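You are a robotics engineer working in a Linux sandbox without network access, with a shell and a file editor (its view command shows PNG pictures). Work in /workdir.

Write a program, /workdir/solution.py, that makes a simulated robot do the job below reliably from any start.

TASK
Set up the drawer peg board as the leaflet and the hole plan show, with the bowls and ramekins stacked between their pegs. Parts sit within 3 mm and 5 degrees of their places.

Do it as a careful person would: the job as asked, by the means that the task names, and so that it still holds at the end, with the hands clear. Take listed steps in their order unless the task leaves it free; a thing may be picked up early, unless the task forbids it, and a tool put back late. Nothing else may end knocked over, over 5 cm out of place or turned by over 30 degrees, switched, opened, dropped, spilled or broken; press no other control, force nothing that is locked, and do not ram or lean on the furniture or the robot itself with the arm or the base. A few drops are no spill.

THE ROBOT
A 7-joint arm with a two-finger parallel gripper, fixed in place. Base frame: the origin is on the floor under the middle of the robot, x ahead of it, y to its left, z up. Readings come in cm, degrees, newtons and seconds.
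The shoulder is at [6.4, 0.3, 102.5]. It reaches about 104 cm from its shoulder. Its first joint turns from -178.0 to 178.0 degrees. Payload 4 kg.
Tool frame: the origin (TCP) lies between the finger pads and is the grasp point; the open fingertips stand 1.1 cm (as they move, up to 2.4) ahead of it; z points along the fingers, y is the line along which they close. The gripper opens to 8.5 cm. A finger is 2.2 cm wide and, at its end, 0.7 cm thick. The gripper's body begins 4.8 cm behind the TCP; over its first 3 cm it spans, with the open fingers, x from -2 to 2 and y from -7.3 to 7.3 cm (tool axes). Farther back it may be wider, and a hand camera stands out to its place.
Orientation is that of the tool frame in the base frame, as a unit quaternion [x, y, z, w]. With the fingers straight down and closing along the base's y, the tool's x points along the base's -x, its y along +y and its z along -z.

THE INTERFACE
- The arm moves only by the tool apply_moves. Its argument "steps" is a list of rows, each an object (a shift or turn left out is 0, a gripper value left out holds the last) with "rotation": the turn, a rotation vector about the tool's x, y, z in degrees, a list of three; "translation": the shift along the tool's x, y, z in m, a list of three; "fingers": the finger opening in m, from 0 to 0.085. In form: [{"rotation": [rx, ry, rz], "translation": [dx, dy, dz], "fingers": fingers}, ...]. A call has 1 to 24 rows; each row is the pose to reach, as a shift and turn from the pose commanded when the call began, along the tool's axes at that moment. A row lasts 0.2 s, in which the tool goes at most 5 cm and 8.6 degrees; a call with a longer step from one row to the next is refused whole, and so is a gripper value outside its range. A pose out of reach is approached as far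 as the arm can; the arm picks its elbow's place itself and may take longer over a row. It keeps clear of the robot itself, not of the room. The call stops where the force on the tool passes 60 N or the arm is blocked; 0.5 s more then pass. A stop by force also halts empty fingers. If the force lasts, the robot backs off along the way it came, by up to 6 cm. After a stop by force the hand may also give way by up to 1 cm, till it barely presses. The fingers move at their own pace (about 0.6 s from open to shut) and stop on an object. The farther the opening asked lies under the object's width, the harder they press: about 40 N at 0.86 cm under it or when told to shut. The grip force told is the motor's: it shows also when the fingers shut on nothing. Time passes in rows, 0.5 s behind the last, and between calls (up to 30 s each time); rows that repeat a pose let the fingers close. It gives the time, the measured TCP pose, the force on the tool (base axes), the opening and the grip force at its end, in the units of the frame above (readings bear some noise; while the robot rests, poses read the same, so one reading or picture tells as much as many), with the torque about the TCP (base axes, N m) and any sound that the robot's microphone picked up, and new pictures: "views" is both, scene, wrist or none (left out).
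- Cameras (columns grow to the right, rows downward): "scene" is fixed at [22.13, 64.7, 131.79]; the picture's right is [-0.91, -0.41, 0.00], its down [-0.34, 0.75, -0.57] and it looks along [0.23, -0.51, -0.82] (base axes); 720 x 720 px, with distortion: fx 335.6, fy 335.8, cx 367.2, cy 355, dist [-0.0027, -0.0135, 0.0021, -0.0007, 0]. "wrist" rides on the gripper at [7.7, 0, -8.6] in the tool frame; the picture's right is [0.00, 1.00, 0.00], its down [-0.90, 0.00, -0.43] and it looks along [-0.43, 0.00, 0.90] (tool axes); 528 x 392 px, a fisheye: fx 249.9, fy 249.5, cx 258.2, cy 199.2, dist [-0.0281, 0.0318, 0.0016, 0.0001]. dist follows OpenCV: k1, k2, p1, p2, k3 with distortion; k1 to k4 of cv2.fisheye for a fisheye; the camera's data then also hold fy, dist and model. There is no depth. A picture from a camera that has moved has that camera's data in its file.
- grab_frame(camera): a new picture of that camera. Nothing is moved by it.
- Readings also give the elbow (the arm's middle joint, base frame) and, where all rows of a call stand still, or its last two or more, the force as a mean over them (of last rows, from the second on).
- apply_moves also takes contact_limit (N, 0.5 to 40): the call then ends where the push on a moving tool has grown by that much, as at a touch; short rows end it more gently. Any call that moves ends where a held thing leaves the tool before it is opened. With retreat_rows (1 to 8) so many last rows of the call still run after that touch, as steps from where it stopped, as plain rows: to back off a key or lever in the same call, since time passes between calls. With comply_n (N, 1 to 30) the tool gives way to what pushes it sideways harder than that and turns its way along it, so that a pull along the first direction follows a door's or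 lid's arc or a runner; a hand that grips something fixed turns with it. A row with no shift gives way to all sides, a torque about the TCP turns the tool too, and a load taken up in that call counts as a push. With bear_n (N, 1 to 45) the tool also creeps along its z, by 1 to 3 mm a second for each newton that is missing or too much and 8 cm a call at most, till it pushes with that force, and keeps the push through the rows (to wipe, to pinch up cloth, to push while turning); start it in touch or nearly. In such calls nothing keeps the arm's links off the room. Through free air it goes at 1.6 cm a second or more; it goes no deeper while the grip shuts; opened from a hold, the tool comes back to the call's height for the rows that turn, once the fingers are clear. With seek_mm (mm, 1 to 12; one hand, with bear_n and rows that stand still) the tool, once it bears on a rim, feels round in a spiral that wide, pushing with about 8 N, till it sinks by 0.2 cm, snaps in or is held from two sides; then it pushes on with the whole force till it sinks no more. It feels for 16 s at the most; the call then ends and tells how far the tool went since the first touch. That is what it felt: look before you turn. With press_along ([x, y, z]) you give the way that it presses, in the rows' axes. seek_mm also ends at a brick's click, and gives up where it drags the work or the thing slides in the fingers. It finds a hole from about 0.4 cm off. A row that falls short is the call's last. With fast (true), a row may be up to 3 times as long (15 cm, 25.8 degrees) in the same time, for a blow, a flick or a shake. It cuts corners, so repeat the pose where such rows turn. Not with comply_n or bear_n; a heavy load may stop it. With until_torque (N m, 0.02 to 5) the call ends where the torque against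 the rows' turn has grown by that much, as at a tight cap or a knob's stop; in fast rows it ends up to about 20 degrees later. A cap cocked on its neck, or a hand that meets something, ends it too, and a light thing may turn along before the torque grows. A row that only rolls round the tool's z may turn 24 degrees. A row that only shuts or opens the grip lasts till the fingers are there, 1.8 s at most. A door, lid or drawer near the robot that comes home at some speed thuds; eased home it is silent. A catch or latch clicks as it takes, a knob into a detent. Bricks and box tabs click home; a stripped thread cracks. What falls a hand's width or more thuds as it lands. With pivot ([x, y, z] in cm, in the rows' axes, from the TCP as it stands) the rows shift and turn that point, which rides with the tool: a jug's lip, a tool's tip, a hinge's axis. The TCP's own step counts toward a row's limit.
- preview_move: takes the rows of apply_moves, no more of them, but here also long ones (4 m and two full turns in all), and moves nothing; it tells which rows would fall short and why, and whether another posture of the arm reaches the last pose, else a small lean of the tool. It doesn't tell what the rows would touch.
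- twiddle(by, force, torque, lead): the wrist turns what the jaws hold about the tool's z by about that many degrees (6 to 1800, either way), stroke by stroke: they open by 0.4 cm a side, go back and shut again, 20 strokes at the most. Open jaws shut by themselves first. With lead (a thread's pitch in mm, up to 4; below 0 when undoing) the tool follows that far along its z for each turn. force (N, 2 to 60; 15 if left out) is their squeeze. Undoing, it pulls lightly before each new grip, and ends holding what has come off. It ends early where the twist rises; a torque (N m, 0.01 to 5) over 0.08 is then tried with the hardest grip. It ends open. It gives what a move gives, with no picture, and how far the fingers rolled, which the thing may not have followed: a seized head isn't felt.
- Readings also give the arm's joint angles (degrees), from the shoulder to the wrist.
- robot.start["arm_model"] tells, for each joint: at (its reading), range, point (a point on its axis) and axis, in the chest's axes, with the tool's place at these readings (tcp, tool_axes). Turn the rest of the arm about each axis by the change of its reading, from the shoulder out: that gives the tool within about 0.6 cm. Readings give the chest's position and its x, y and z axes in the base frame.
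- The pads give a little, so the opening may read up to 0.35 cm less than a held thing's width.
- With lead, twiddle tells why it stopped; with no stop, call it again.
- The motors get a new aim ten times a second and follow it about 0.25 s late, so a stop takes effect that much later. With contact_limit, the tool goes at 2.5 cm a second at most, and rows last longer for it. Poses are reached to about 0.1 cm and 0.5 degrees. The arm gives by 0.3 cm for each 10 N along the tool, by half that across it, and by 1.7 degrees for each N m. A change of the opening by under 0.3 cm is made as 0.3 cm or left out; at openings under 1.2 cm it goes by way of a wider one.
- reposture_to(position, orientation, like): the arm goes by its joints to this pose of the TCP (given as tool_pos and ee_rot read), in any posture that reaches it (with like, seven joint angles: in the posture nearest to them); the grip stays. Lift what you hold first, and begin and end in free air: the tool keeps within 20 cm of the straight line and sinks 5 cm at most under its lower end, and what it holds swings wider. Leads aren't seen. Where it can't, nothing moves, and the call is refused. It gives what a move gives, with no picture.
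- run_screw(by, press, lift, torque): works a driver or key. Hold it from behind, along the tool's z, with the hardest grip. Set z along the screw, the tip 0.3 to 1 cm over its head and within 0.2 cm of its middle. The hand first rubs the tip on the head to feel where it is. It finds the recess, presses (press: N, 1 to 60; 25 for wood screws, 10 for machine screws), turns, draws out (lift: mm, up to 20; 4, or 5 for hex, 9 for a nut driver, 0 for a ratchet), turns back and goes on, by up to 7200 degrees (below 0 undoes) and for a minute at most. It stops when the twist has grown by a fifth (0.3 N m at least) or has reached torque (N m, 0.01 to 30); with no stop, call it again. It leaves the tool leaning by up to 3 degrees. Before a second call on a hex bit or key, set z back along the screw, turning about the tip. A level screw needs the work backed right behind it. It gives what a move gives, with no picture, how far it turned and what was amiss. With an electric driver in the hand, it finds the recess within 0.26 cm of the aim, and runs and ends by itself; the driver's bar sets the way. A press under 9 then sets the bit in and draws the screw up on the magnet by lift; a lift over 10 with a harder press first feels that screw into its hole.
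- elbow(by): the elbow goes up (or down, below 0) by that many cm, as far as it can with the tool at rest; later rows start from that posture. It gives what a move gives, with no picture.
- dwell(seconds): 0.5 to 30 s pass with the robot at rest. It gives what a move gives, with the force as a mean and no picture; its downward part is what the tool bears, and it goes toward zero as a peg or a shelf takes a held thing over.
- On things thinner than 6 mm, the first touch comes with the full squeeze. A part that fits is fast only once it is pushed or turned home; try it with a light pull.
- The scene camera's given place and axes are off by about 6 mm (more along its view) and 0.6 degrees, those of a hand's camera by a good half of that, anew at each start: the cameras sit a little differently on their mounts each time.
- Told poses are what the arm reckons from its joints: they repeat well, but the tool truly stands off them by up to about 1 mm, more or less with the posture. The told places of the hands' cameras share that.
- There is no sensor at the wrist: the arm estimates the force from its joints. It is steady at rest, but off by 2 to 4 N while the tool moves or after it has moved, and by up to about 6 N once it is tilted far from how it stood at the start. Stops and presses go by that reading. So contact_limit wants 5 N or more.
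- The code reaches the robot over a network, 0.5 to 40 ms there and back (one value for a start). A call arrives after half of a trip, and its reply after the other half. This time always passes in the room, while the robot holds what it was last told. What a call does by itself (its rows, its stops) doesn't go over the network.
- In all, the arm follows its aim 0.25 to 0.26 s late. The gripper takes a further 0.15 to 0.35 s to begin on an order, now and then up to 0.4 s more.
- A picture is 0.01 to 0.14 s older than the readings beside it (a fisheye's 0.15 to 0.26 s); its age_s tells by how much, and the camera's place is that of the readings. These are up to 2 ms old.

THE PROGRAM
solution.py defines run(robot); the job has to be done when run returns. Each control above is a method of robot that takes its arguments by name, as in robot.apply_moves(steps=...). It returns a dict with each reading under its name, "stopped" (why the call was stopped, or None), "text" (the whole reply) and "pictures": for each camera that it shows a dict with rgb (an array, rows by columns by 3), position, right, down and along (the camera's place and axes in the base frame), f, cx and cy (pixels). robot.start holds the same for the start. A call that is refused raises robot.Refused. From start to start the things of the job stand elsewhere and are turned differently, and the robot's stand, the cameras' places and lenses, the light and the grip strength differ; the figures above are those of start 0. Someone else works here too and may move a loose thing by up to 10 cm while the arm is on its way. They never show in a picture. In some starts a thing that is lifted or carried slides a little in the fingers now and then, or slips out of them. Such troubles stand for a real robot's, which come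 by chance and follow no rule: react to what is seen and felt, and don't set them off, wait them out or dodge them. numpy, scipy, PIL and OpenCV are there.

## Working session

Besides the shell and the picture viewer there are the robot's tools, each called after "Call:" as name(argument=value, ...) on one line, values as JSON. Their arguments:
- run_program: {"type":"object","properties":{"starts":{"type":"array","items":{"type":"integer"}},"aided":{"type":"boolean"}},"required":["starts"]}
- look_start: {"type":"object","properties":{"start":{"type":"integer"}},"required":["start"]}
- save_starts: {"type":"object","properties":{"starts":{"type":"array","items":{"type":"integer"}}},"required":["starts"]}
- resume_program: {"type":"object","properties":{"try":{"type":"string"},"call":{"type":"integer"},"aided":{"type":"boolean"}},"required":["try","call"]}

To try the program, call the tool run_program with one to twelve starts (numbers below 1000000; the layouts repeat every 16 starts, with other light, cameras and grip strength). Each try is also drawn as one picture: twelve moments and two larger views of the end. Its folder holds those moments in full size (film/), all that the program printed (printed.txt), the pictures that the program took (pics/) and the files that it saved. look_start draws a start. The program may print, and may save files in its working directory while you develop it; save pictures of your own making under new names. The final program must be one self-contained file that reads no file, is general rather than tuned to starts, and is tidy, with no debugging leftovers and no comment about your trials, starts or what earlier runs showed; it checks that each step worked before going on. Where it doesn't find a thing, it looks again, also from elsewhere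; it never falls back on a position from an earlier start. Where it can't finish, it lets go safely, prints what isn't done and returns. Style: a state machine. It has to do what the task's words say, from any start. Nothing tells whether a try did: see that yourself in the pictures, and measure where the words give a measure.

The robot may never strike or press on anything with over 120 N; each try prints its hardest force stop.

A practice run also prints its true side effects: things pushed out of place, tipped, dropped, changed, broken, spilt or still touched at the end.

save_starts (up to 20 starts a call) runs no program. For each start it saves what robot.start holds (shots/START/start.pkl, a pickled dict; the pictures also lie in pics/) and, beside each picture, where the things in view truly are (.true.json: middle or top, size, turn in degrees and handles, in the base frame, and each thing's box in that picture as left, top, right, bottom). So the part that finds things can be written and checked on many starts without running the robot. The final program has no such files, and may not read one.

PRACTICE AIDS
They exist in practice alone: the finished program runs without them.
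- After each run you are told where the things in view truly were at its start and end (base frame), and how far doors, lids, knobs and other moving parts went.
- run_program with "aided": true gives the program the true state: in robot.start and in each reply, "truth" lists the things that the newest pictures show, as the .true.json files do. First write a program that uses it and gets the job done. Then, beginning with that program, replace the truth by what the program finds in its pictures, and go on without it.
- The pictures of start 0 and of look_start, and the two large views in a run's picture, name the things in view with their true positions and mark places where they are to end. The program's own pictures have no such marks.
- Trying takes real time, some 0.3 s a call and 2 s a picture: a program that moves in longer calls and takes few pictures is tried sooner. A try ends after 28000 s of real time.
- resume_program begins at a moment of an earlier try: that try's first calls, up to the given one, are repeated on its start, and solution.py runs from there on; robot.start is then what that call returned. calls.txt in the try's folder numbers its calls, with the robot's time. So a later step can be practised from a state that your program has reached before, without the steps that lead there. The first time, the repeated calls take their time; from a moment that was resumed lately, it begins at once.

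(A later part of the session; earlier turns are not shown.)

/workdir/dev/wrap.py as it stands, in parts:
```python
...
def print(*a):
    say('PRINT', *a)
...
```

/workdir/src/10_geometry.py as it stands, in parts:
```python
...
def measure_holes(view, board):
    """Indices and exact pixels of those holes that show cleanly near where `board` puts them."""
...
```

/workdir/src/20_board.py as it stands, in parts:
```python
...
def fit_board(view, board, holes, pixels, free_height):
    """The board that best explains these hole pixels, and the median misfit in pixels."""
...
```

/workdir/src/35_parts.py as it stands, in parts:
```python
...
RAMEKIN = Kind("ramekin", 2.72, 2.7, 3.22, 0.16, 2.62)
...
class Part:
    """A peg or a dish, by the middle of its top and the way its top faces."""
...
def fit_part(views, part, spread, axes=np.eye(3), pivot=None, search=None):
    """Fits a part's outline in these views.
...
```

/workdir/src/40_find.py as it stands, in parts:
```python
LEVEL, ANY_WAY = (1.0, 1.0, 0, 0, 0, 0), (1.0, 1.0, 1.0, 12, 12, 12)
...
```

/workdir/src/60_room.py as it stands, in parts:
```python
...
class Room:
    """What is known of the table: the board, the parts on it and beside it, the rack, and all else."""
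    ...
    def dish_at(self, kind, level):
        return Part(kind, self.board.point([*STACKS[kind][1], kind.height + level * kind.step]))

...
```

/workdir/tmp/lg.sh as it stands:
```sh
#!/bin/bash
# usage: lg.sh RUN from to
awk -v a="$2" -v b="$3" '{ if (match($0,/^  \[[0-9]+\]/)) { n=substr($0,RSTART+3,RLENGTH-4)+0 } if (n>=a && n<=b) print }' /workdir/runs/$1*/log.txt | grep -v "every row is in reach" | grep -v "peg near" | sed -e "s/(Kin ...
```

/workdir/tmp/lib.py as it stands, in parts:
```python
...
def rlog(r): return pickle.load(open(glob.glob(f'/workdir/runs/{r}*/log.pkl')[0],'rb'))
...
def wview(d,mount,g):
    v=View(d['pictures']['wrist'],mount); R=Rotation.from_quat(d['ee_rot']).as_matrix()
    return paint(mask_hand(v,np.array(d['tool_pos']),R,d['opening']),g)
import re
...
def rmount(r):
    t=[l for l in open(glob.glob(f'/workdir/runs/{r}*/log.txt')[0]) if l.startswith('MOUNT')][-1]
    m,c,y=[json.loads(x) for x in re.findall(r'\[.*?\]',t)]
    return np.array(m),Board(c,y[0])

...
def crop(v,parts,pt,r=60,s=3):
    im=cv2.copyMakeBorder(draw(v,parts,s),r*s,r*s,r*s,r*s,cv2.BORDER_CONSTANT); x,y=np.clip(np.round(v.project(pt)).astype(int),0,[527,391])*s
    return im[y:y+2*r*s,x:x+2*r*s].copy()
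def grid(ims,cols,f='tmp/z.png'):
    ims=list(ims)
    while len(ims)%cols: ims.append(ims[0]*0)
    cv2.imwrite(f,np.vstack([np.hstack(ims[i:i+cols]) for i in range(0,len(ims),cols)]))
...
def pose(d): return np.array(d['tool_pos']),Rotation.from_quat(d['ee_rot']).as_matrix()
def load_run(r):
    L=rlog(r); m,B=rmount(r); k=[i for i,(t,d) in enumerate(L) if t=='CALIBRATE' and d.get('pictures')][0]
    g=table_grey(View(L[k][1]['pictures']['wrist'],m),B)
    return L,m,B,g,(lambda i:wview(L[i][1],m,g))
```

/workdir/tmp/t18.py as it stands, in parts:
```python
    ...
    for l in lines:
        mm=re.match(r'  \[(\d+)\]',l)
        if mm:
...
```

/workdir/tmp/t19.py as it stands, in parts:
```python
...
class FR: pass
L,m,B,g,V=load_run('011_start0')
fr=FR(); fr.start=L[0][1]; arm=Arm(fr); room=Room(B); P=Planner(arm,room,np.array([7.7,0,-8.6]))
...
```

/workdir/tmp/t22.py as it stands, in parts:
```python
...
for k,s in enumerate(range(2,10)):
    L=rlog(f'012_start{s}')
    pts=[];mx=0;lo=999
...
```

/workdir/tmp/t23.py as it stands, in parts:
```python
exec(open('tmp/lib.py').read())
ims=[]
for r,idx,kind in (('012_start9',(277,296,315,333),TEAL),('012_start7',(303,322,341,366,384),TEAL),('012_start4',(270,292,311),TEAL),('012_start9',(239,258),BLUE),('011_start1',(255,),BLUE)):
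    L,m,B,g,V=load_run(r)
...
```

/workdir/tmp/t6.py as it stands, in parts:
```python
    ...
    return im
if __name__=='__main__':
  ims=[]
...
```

View /workdir/tmp/z.png

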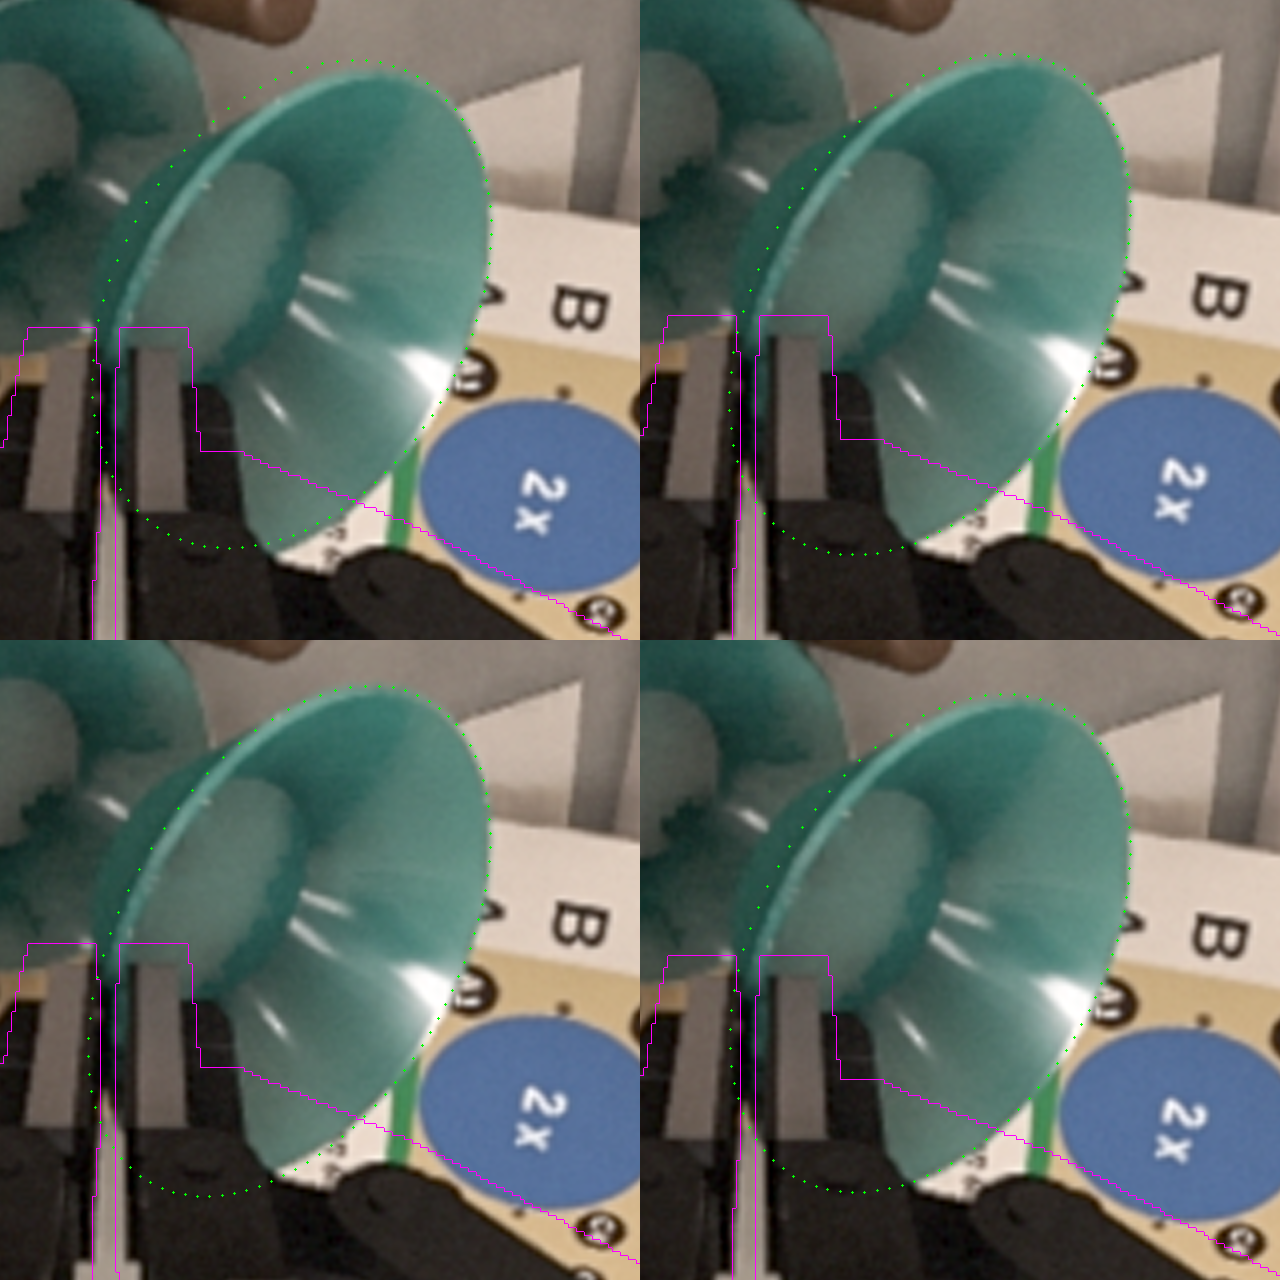

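```bash
cd /workdir; cat > tmp/t24.py <<'E'
exec(open('tmp/lib.py').read())
for r in ['011_start0','011_start1']+[f'012_start{s}' for s in range(2,10)]:
    L=rlog(r); out=[]; last=None
    for i,(t,d) in enumerate(L):
        if 'truth' not in d or 'tool_pos' not in d or not d.get('pictures'): continue
        p,R=pose(d)
        if not (1.5<d['opening']<2.4 or d['opening']<1.0): last=None; continue
        for th in d['truth']:
            if 'board' in th['name']: continue
            c=(np.array(th['centre'])-p)@R
            if np.linalg.norm(c)<7 and (abs(c[1])<0.5 if d['opening']>1.2 else 'bowl' in th['name']) and np.array(th['centre'])[2]>80:
                if last is None or np.linalg.norm(c-last)>0.12: out.append(f"{i}{'' if last is None else '*'}:{th['name'][0]}{np.round(c,2)}t{th['tilt']}")
                last=c
    print(r,' '.join(out).replace('  ',' ').replace('[ ','['))
E
python3 tmp/t24.py
```

```text
011_start0 33:d[0.06 0.08 3.79]t0 49:d[0.11 0.12 3.6 ]t0 66:d[0.  0.06 3.73]t1 82:d[0.11 0.1 3.65]t0 99:d[-0.05 0.02 3.6 ]t0 115:d[0.05 0.11 3.76]t0 131:d[-0.08 0.15 3.78]t0 148:d[0.06 0.04 3.79]t0 164:d[0.07 0.13 3.76]t0 180:d[0.07 0.11 3.74]t0 211:d[0.07 0.06 3.7 ]t0 227:d[0.  0.05 3.64]t0 273:t[-0.12 2.53 5.22]t1
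011_start1 33:d[-0.03 -0.07 3.81]t0 49:d[0.06 -0.05 3.77]t0 57*:d[-0.01 -0.04 3.69]t7 74:d[0.  -0.02 3.73]t0 91:d[0.04 -0.04 3.71]t0 108:d[0.13 -0.  3.76]t0 125:d[0.08 -0.04 3.67]t0 142:d[0.01 -0.06 3.87]t0 158:d[-0.04 -0.  3.84]t0 174:d[-0.04 -0.07 3.78]t0 190:d[-0.05 -0.03 3.82]t1 221:d[0.03 -0.03 3.72]t1 237:d[-0.09 -0.  3.92]t0 318:t[0.17 2.51 5.26]t1
012_start2 37:d[0.03 -0.  3.69]t0 53:d[-0.06 -0.01 3.82]t0 69:d[0.05 0.01 3.83]t0 85:d[-0.01 -0.01 3.78]t1 101:d[-0.05 -0.06 3.92]t0 118:d[-0.05 0.04 3.79]t0 134:d[-0.04 0.03 3.82]t0 150:d[-0.02 0.01 3.83]t0 166:d[-0.01 0.  3.76]t0 182:d[0.04 -0.01 3.77]t0 183*:d[0.11 0.05 3.67]t0 198:d[-0.06 -0.02 3.79]t0 214:d[0.01 -0.  3.78]t1
012_start3 37:d[0.01 0.03 3.74]t0 53:d[-0.04 0.02 3.79]t0 69:d[-0.06 0.09 3.75]t0 85:d[-0.11 0.01 3.82]t0 101:d[0.01 0.01 3.75]t1 118:d[-0.06 0.05 3.78]t0 134:d[0.04 0.07 3.74]t0 151:d[0.08 0.03 3.77]t0 167:d[-0.03 -0.02 3.85]t0 183:d[-0.09 0.09 3.79]t0 199:d[0.02 -0.04 3.78]t0 215:d[-0.14 0.03 3.82]t0 482:d[-1.77 0.04 2.03]t1 582*:d[-1.69 0.03 1.69]t17
012_start4 37:d[-0.09 -0.04 3.66]t0 53:d[-0.02 -0.02 3.79]t1 69:d[-0.02 0.03 3.73]t0 85:d[-0.02 0.05 3.69]t0 101:d[-0.09 -0.08 3.67]t0 118:d[-0.15 -0.05 3.79]t0 134:d[-0.47 -0.01 3.76]t0 150:d[-0.46 -0.05 3.73]t0 167:d[-0.16 -0.01 3.78]t0 183:d[-0.16 -0.07 3.79]t0 199:d[-0.08 -0.06 3.72]t0 215:d[0.05 0.  3.68]t0 270:t[0.11 2.53 5.19]t0
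012_start5 37:d[0.04 -0.04 3.74]t0 53:d[0.05 -0.04 3.81]t0 70:d[0.01 -0.06 3.84]t1 86:d[-0.05 -0.06 4. ]t1 134:d[-0.51 0.02 1.64]t90 188:d[-3.34 0.01 1.78]t1 209:d[0.02 -0.04 3.78]t0 226:d[-0.01 0.03 3.87]t0 242:d[-0.12 -0.05 3.79]t0 258:d[-0.06 -0.02 3.95]t1 274:d[-0.05 -0.06 3.82]t1 290:d[-0.02 -0.03 3.73]t0 306:d[0.02 -0.06 3.99]t0 355:d[-1.94 -0.02 1.79]t23 400*:d[-1.98 0.03 1.79]t21 406*:d[-1.95 0.02 1.88]t15 415*:d[-1.98 0.05 1.77]t12
012_start6 37:d[-0.11 -0.05 3.83]t0 54:d[0.01 -0.01 3.82]t1 70:d[0.02 -0.02 3.71]t0 86:d[0.09 -0.02 5.28]t1 91*:d[-0.04 -0.06 5.2 ]t9 108:d[-0.03 -0.04 3.74]t0 128:d[-0.01 -0.06 3.78]t0 144:d[-0.11 0.03 3.77]t0 160:d[-0.14 -0.06 3.74]t0 176:d[-0.06 0.04 3.87]t0 193:d[-0.08 -0.01 3.78]t0 209:d[0.03 0.01 3.7 ]t0 225:d[0.01 -0.01 3.9 ]t0 283:t[-0.01 2.45 5.51]t1 302:t[-0.02 2.42 5.2 ]t1 515:d[1.04 0.03 1.65]t87 537:d[-0.54 -0.03 1.69]t89 562:d[1.46 0.02 3.84]t1 581*:d[1.4 -0.02 3.84]t0 589*:d[1.45 0.01 3.92]t0 590*:d[1.45 -0.03 3.8 ]t0
012_start7 37:d[-0.14 0.04 3.75]t0 53:d[-0.47 0.01 3.7 ]t0 96:d[-0.06 -0.05 3.61]t0 112:d[-0.05 0.  3.65]t1 129:d[0.06 -0.05 3.65]t0 146:d[-0.07 -0.07 3.68]t1 162:d[-1.08 -0.08 3.52]t0 179:d[-0.8  0.05 3.6 ]t0 180*:d[-0.78 -0.01 3.49]t0 196:d[-0.15 -0.01 3.69]t1 212:d[-0.11 -0.01 3.72]t0 228:d[-0.12 -0.  3.61]t0 244:d[-0.05 0.04 3.6 ]t0 303:t[-0.07 2.3  4.96]t0
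012_start8 37:d[0.07 -0.01 3.77]t0 53:d[0.04 -0.03 3.73]t0 69:d[-0.03 -0.02 3.82]t0 85:d[0.05 -0.04 3.67]t0 101:d[-0.01 -0.03 3.78]t0 117:d[-0.01 0.03 3.78]t1 133:d[0.08 0.  3.74]t0 149:d[-0.  -0.01 3.77]t0 165:d[-0.04 -0.01 3.73]t0 181:d[-0.  -0.01 3.79]t0 197:d[0.09 0.  3.81]t0 213:d[0.01 -0.04 3.72]t1 308:t[-0.16 2.53 5.12]t1 327:t[-0.07 2.6  5.18]t1
012_start9 37:d[-0.04 0.02 3.79]t0 53:d[0.  0.01 3.78]t0 69:d[-0.04 -0.04 3.74]t0 85:d[-0.  -0.04 3.83]t1 101:d[-0.04 0.  3.8 ]t1 118:d[0.03 0.04 3.72]t0 134:d[-0.7 -0.03 3.6 ]t0 151:d[-0.97 -0.05 3.65]t0 167:d[-0.09 0.06 3.76]t0 183:d[-0.04 0.01 3.87]t0 199:d[-0.06 -0.01 3.79]t0 216:d[-0.09 -0.04 3.93]t0 277:t[-0.03 2.53 5.15]t0
```

```bash
cd /workdir; tmp/lg.sh 012_start6 84 100 200; tmp/lg.sh 012_start6 276 312 200 | grep -v "^  \[" ; grep -h "blue bowl" runs/012_start6/printed.txt | head -3; python3 - <<'E'
exec(open('tmp/lib.py').read())
L=rlog('012_start6')
print([ (t['name'],t['centre'],t['tilt']) for t in L[283][1]['truth'] if 'bowl' in t['name']], L[283][1]['opening'])
E
```

```text
  [84] n=5 t=159.1 p=[36.12, 11.7, 94.6] F=[-1.4, 0.4, 1.1] op=1.96 q=[-15, 14, -43, 116, 12, 55, 18]   
## CARRY ('peg', 'C4')
  [86] n=11 t=161.9 p=[54.52, 9.29, 94.58] F=[-0.5, 0.8, 0.8] op=1.96 q=[-5, 33, -26, 85, 15, 66, -10] PIC  
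   board 38 40 [-0.04  0.02 -0.02] -0.01 0.1
   load [-0.24 -0.05  0.01] [-0.6   6.87  0.  ] [[0.82 0.07 0.6 ]] top [54.28  9.28 95.33] lean 6.85 ['truth-mine [-0.22 -0.04 -1.56] tilt 1']
## INSERT ('peg', 'C4')
  [87] n=7 t=164.0 p=[54.62, 9.31, 86.88] F=[-0.8, -0.5, 0.2] op=1.96 q=[-4, 43, -25, 83, 18, 66, -12] PIC  
   board 37 40 [ 0.03 -0.04 -0.  ] -0.01 0.09
   load [-0.   0.1  0. ] [-0.15  0.02  0.02] [[0.77 0.14 0.73]] top [54.49  9.21 87.65] lean 0.45 ['truth-mine [-0.42  0.   -1.45] tilt 6']
  [88] n=6 t=165.8 p=[54.68, 9.38, 85.2] F=[-2.7, -0.3, 7.8] op=1.96 q=[-3, 44, -25, 84, 18, 63, -12]   
  [89] n=7 t=167.6 p=[54.97, 9.51, 85.15] F=[-1.7, -0.5, 1.1] op=1.96 q=[-3, 44, -25, 84, 18, 63, -12]  stopped in row 6: the force on the tool changed by as much as was asked; the commanded pose now 
   insert from [0.44 0.11 1.43] depth -1.43 True
   miss depth -1.43
  [90] n=5 t=169.1 p=[54.92, 9.48, 87.65] F=[-0.9, -1.0, -0.1] op=1.96 q=[-3, 42, -25, 82, 17, 66, -12]   
   setback INSERT ('peg', 'C4') -> INSERT call 90
## INSERT ('peg', 'C4')
  [91] n=5 t=170.6 p=[54.9, 9.46, 88.27] F=[-1.7, 0.6, 0.6] op=1.96 q=[-4, 41, -25, 82, 17, 67, -11] PIC  
   board 37 40 [ 0.03  0.01 -0.  ] 0.01 0.1
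   load [ 0.08 -0.05 -0.  ] [ 0.57 -8.33  0.04] [[1.   0.08 0.93]] top [54.85  9.42 87.61] lean 7.6 ['truth-mine [ 0.03  0.11 -0.05] tilt 9']
  [92] n=7 t=172.6 p=[54.72, 9.43, 88.34] F=[-0.5, 0.5, 0.7] op=1.96 q=[-5, 36, -25, 92, 18, 54, -13] PIC  
   board 35 37 [-0.03  0.    0.02] 0.01 0.1
   load [ 0. -0. -0.] [-0.14 -0.15 -0.  ] [[0.86 0.25 1.  ]] top [54.76  9.41 87.68] lean 0.7 ['truth-mine [ 0.01  0.03 -0.08] tilt 1']
  [93] n=6 t=174.4 p=[54.58, 9.38, 86.09] F=[-0.7, -0.3, 1.3] op=1.96 q=[-5, 38, -24, 94, 19, 50, -14]   
  [94] n=5 t=175.9 p=[54.47, 9.34, 85.56] F=[-0.4, -0.6, 1.3] op=1.96 q=[-5, 38, -24, 95, 20, 50, -14]   
  [95] n=3 t=177.0 p=[54.47, 9.34, 85.46] F=[-1.1, 0.5, 1.7] op=1.96 q=[-4, 38, -24, 95, 20, 49, -14]   
  [96] n=12 t=179.9 p=[54.47, 9.36, 84.2] F=[-3.5, -0.3, 8.9] op=1.96 q=[-4, 39, -24, 95, 20, 48, -14]   
   insert from [0.1  0.01 0.29] depth 0.97 False
## RELEASE ('peg', 'C4')
  [97] n=2 t=181.6 p=[54.45, 9.36, 84.21] F=[-1.8, 0.8, 0.8] op=3.04 q=[-4, 39, -24, 95, 20, 48, -14]   
  [98] n=5 t=183.2 p=[54.43, 9.4, 86.82] F=[-1.3, 0.9, 0.6] op=3.04 q=[-5, 37, -24, 94, 19, 51, -13]   
  [99] n=5 t=184.7 p=[54.58, 9.36, 88.97] F=[0.1, -0.3, 0.0] op=3.04 q=[-5, 35, -25, 92, 18, 54, -12] PIC  
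## CHECK ('peg', 'C4')
   placed C4 [-0.03 -0.01 -0.03] 0.29 [1. 1. 1.] ['truth-mine [-0.04  0.11  0.02] tilt 0']
## CHOOSE ('peg', 'C4')
## APPROACH ('peg', 'C5')
   found [-0.    0.01  0.  ] (array([0.88]), array([ 49.62, -20.59,  77.81]), ['truth-mine [-0.02 -0.01 -0.01] tilt 0'])
## GRASP ('teal bowl', 0)
## CARRY ('teal bowl', 0)
   board 11 15 [ 0.   -0.01  0.  ] -0.11 0.11
   load [-0.03  0.    0.34] [ 0.   -0.45 -0.29] [[0.62]] top [58.5   1.13 89.29] lean 0.29 ['truth-mine [ 0.    0.08 -0.1 ] tilt 1']
## SET_DOWN ('teal bowl', 0)
   set down at [0.01 0.03 0.34]
## RELEASE ('teal bowl', 0)
## CHECK ('teal bowl', 0)
   board 10 20 [-0.01  0.   -0.01] -0.0 0.13
   placed 0 [0.02 0.26 0.01] 0.0 [1.] ['truth-mine [-0.07  0.06 -0.01] tilt 0']
## CHOOSE ('teal bowl', 0)
## APPROACH ('teal bowl', 0)
   found [0.01 0.02 0.  ] (array([1.]), array([58.58,  1.16, 79.29]), ['truth-mine [-0.08  0.04  0.  ] tilt 0'])
   found [0.02 0.01 0.  ] (array([0.86]), array([58.59,  1.17, 79.29]), ['truth-mine [-0.09  0.03  0.  ] tilt 0'])
## GRASP ('teal bowl', 0)
## CARRY ('teal bowl', 0)
   board 11 16 [0.01 0.   0.01] -0.15 0.08
   load [-0.04  0.   -0.12] [ 0.01 -0.69 -0.44] [[0.55]] top [58.29  1.1  89.65] lean 0.64 ['truth-mine [ 0.02  0.02 -0.16] tilt 1']
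## SET_DOWN ('teal bowl', 0)
   set down at [ 0.01 -0.01  0.  ]
## RELEASE ('teal bowl', 0)
## CHECK ('teal bowl', 0)
   board 10 19 [-0.03  0.01 -0.03] -0.0 0.12
   placed 0 [ 0.07  0.01 -0.03] 0.0 [1.] ['truth-mine [-0.02  0.    0.03] tilt 0']
## CHOOSE ('teal bowl', 0)
## APPROACH ('teal bowl', 1)
[('blue dessert bowl', [50.7, 15.4, 78.1], 0), ('blue dessert bowl', [50.7, 15.6, 79.2], 0), ('teal dip bowl', [58.5, 1.2, 87.4], 1)] 0.45
```

```bash
cd /workdir; for s in 012_start4 012_start9 012_start8; do echo == $s; tmp/lg.sh $s 320 400 170 | awk '/^## /{st=$0; next} { if (st ~ /ramekin/ && st ~ /SET_DOWN|RELEASE|CHECK|CARRY/) print substr(st,4,3), $0}' | grep -v "n=2 " | grep -v board | sed -e 's/ t=[0-9.]*//' -e 's/q=\[[^]]*\]//' -e 's/stopped in row.*/STOP/' | cut -c1-130; done
```

```text
== 012_start4
CAR   [330] n=20 p=[47.37, 38.42, 89.38] F=[0.4, -0.1, -0.6] op=5.48  PIC  
CAR    load [ 0.04  0.   -0.03] [-0.   -2.42  0.  ] [[0.64]] top [47.37 38.42 89.06] lean 2.18 []
SET   [332] n=18 p=[47.4, 38.36, 81.09] F=[-1.7, 0.1, -0.5] op=5.48    
SET   [333] n=6 p=[47.41, 38.37, 79.95] F=[-1.2, 0.7, 0.6] op=5.48    
SET   [334] n=10 p=[47.41, 38.45, 79.09] F=[-1.7, 0.9, 3.7] op=5.48    
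SET    set down at [-0.03  0.06  0.02]
REL   [336] n=5 p=[47.42, 38.42, 82.02] F=[-0.1, 1.1, -0.7] op=6.4    
REL   [337] n=4 p=[47.37, 38.4, 86.71] F=[1.0, 1.2, -0.2] op=6.4    
CHE   [339] n=16 p=[43.56, 34.82, 82.77] F=[-1.0, 0.5, 0.4] op=6.4  PIC  
CHE    placed 0 [-0.05 -0.02 -0.49] 0.0 [0.61] []
CAR   [349] n=21 p=[47.38, 38.4, 89.35] F=[-2.0, 1.7, 0.2] op=5.45  PIC  
CAR    load [ 0.03  0.   -0.  ] [ 0.   -2.26 -0.  ] [[0.61]] top [47.38 38.37 89.03] lean 2.16 []
SET   [351] n=13 p=[47.43, 38.45, 83.69] F=[-2.2, -0.4, -0.9] op=5.45    
SET   [352] n=6 p=[47.38, 38.42, 82.54] F=[-1.4, 1.8, 0.2] op=5.45    
SET   [353] n=10 p=[47.44, 38.47, 81.63] F=[0.0, 1.0, 1.4] op=5.45    
SET    set down at [ 0.    0.07 -0.02]
REL   [355] n=5 p=[47.43, 38.42, 84.65] F=[-0.7, 0.1, -1.0] op=6.37    
CHE   [358] n=16 p=[43.63, 34.81, 85.39] F=[-0.8, 0.2, 0.9] op=6.37  PIC  
CHE    placed 1 [-0.05  0.04 -0.39] 0.0 [0.8] []
CAR   [368] n=24 p=[47.91, 38.37, 89.3] F=[-0.7, 1.9, -0.7] op=5.48    
CAR   [369] n=1 p=[47.91, 38.37, 89.31] F=[-0.5, 1.8, -0.7] op=5.48  PIC  
CAR    load [ 0.13 -0.    0.24] [ -0.   -10.75   0.  ] [[0.51]] top [47.17 38.38 88.87] lean 11.03 []
CAR    slid ramekin [ 0.13 -0.    0.24] [ -0.   -10.75   0.  ] 0.51 369
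SET   [370] n=4 p=[48.17, 38.41, 89.25] F=[1.0, -0.1, -0.1] op=5.48    
SET   [371] n=8 p=[48.2, 38.37, 86.25] F=[1.1, 2.0, 1.2] op=5.48    
SET   [372] n=6 p=[48.25, 38.42, 85.17] F=[-0.1, 0.0, -0.5] op=5.48    
SET   [373] n=10 p=[48.21, 38.35, 84.4] F=[0.4, 1.1, 3.5] op=5.48    
SET    set down at [0.01 0.01 0.15]
REL   [375] n=5 p=[48.24, 38.34, 87.18] F=[0.0, 0.0, 0.7] op=6.37    
CHE   [378] n=24 p=[43.72, 34.89, 88.0] F=[-1.5, 0.1, 1.2] op=6.37    
CHE   [379] n=7 p=[43.62, 34.84, 88.02] F=[-0.3, 2.1, 0.1] op=6.37  PIC  
CHE    placed 2 [0.06 0.13 0.37] 0.0 [1.] []
== 012_start9
CAR   [352] n=21 p=[57.07, 35.35, 89.42] F=[-2.3, 1.8, -0.4] op=5.47  PIC  
CAR    load [ 0.03 -0.    0.03] [-0.   -2.17  0.  ] [[0.75]] top [57.07 35.27 89.04] lean 1.71 []
SET   [354] n=18 p=[57.18, 35.55, 81.09] F=[-6.0, 1.4, 1.5] op=5.47    
SET   [355] n=6 p=[57.12, 35.52, 79.92] F=[-4.6, 1.9, 1.7] op=5.47    
SET   [356] n=10 p=[57.17, 35.5, 79.08] F=[-4.4, 1.6, 1.9] op=5.47    
SET    set down at [0.04 0.05 0.01]
REL   [358] n=5 p=[57.14, 35.5, 82.0] F=[-4.5, 0.6, 0.8] op=6.37    
REL   [359] n=4 p=[57.12, 35.47, 86.7] F=[-1.7, 1.0, 2.1] op=6.37    
CHE   [361] n=17 p=[51.25, 31.3, 82.79] F=[-1.6, 2.2, 2.2] op=6.37  PIC  
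CHE    placed 0 [-0.12  0.02 -0.75] 0.0 [0.74] []
CAR   [371] n=21 p=[57.13, 35.35, 89.44] F=[-0.3, 1.9, 0.1] op=5.41  PIC  
CAR    load [ 0.04 -0.    0.67] [-0.   -2.22  0.  ] [[0.68]] top [57.13 35.42 88.49] lean 1.56 []
CAR    slid ramekin [ 0.04 -0.    0.67] [-0.   -2.22  0.  ] 0.68 371
SET   [373] n=13 p=[57.14, 35.32, 84.35] F=[-1.0, 2.1, -1.1] op=5.41    
SET   [374] n=6 p=[57.2, 35.23, 83.21] F=[-2.3, 3.3, -1.5] op=5.41    
SET   [375] n=10 p=[57.14, 35.34, 82.31] F=[-4.0, 2.9, 2.1] op=5.41    
SET    set down at [-0.02  0.06  0.02]
REL   [377] n=5 p=[57.14, 35.31, 85.23] F=[-4.0, 1.1, 1.3] op=6.33    
CHE   [380] n=13 p=[52.96, 32.47, 85.47] F=[-3.5, 0.3, 0.4] op=6.33  PIC  
CHE    placed 1 [-0.15  0.04 -0.46] 0.0 [0.76] []
CAR   [390] n=23 p=[56.52, 35.3, 89.18] F=[-1.1, 0.7, 0.8] op=5.47  PIC  
CAR    load [ 0.1  -0.   -0.01] [-0.   -7.73 -0.  ] [[0.51]] top [57.12 35.33 88.98] lean 7.45 []
CAR    slid ramekin [ 0.1  -0.   -0.01] [-0.   -7.73 -0.  ] 0.51 390
SET   [391] n=4 p=[56.42, 35.3, 89.07] F=[0.0, 0.7, -0.4] op=5.47    
SET   [392] n=8 p=[56.46, 35.34, 86.04] F=[-0.9, 0.7, 1.8] op=5.47    
SET   [393] n=6 p=[56.51, 35.39, 84.95] F=[-1.6, 1.8, 1.1] op=5.47    
SET   [394] n=10 p=[56.49, 35.4, 84.48] F=[-1.5, 1.8, 2.4] op=5.47   STOP
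SET    set down at [-0.03  0.03  0.4 ]
REL   [396] n=5 p=[56.46, 35.31, 87.49] F=[-4.9, 1.8, 0.7] op=6.39    
CHE   [399] n=10 p=[52.88, 32.44, 88.05] F=[0.3, -0.6, 1.2] op=6.39  PIC  
CHE    placed 2 [-0.14  0.01  0.24] 0.0 [1.] []
== 012_start8
CAR   [384] n=22 p=[55.17, 27.17, 89.13] F=[-0.6, 0.0, -1.2] op=5.39  PIC  
CAR    load [0.03 0.   0.32] [ 0.   -2.21  0.  ] [[0.85]] top [55.18 27.21 88.42] lean 1.49 []
SET   [386] n=18 p=[55.04, 27.21, 81.0] F=[-1.3, -0.6, 0.7] op=5.39    
SET   [387] n=6 p=[55.1, 27.23, 79.87] F=[0.4, 0.5, 0.3] op=5.39    
SET   [388] n=10 p=[55.1, 27.17, 79.44] F=[-0.2, 0.1, 1.6] op=5.39   STOP
SET    set down at [-0.04  0.14  0.38]
REL   [390] n=5 p=[55.07, 27.1, 82.41] F=[-0.1, -0.1, 1.6] op=6.32    
REL   [391] n=4 p=[55.16, 27.29, 86.64] F=[-0.5, -0.3, 0.1] op=6.32    
CHE   [393] n=18 p=[48.87, 23.6, 82.74] F=[-0.3, 0.9, 0.7] op=6.32  PIC  
CHE    placed 0 [-0.1   0.14 -0.33] 0.0 [0.53] []
```

```bash
cd /workdir; cat > tmp/t25.py <<'E'
exec(open('tmp/lib.py').read())
ims=[]
for r,idx in (('012_start4',(339,358,379)),('012_start9',(361,380,399)),('012_start8',(393,)),('012_start7',(412,))):
    L,m,B,g,V=load_run(r)
    for lev,i in enumerate(idx):
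        v=V(i); room=Room(B)
        holes,px=measure_holes(v,B)
        b,mis=fit_board(v,B,holes,px,False); room.board=b
        pl=room.dish_at(RAMEKIN,lev)
        f=fit_part([v],pl,LEVEL)
        print(r,i,len(holes),b.centre-B.centre,(f.top-pl.top)@b.axes,f.share)
        im=crop(v,[f],pl.top,65,3)
        ims.append(im)
grid(ims,4)
E
python3 tmp/t25.py
```

```text
012_start4 339 8 [0.03 0.01 0.  ] [-0.12  0.09  0.  ] 0.43333333333333335
012_start4 358 12 [0.03 0.02 0.  ] [ 0.02 -0.01  0.  ] 0.5666666666666667
012_start4 379 14 [ 0.05 -0.    0.  ] [0.07 0.19 0.  ] 0.5
012_start9 361 8 [0.01 0.02 0.  ] [-0.14  0.07  0.  ] 0.3888888888888889
012_start9 380 12 [0.   0.03 0.  ] [-0.08 -0.03  0.  ] 0.5444444444444444
012_start9 399 12 [-0.02  0.02  0.  ] [-0.13  0.04  0.  ] 0.8222222222222222
012_start8 393 8 [-0.11 -0.    0.  ] [-0.1   0.18  0.  ] 0.4888888888888889
012_start7 412 7 [ 0.03 -0.02  0.  ] [ 0.02 -0.12  0.  ] 0.4222222222222222
```

View /workdir/tmp/z.png

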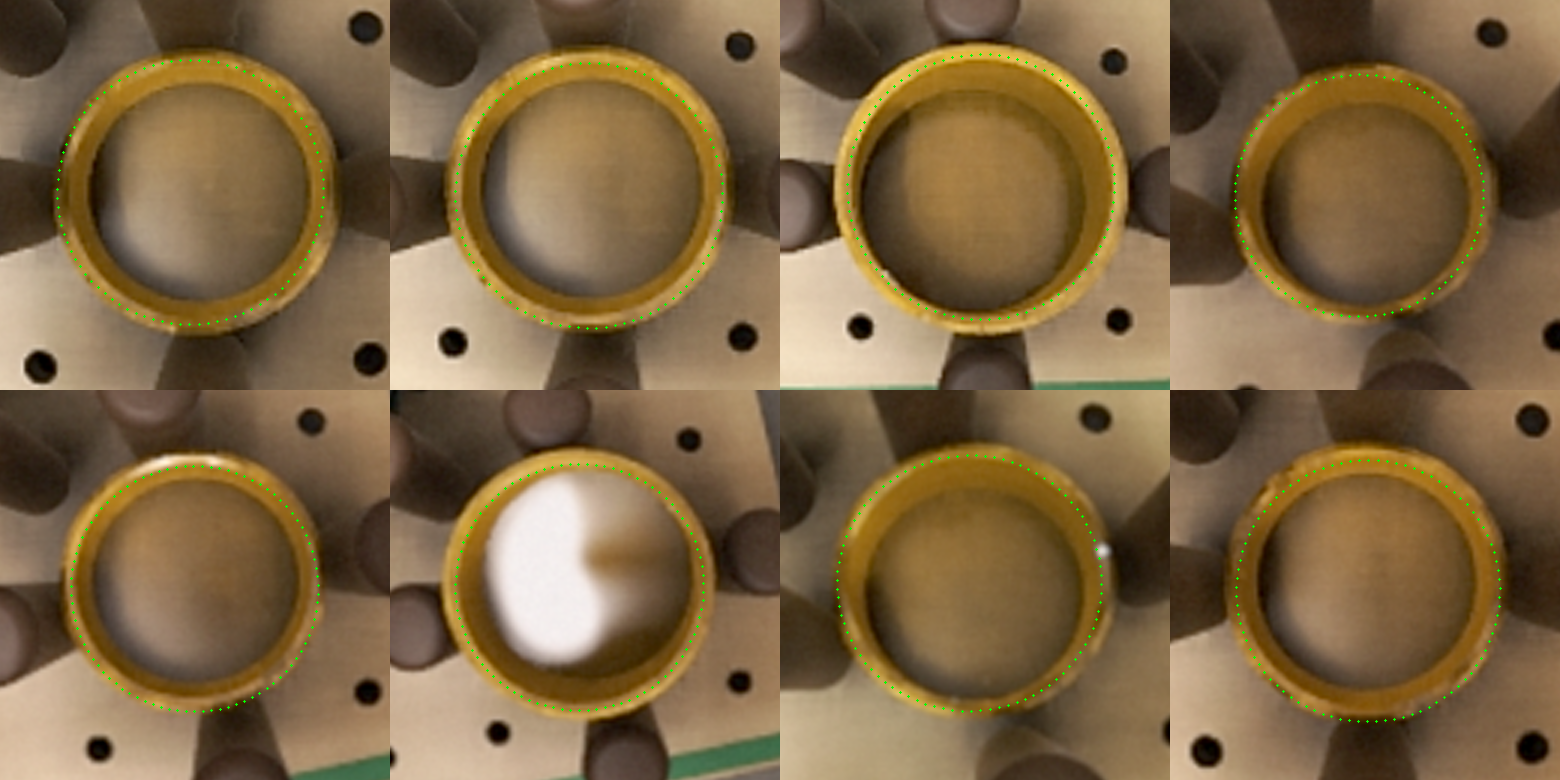

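```bash
cd /workdir; cat > tmp/t26.py <<'E'
exec(open('tmp/lib.py').read())
import re
def cases(r):
    "(call, state, top) of ramekin fits in the log"
    out=[];st='';n=0
    for l in open(glob.glob(f'runs/{r}*/log.txt')[0]):
        if l.startswith('## '): st=l
        m=re.match(r'  \[(\d+)\]',l)
        if m: n=int(m.group(1))
        if 'ramekin' in st:
            m=re.match(r'   found .*array\(\[([^\]]*)\]\), \[',l) or re.match(r'   load .* top \[([^\]]*)\]',l)
            if m: out.append((n,st.split()[1],np.array([float(x) for x in m.group(1).replace(',',' ').split()])))
    return out
if __name__=='__main__':
    ims=[]
    for r in ('012_start4','012_start9'):
        L,m,B,g,V=load_run(r)
        for n,st,top in cases(r)[:9]:
            v=V(n); ims.append(crop(v,[Part(RAMEKIN,top)],top,80,2)[30:290,30:290].copy())
    grid(ims,6)
E
python3 tmp/t26.py
```

```text
(no output)
```

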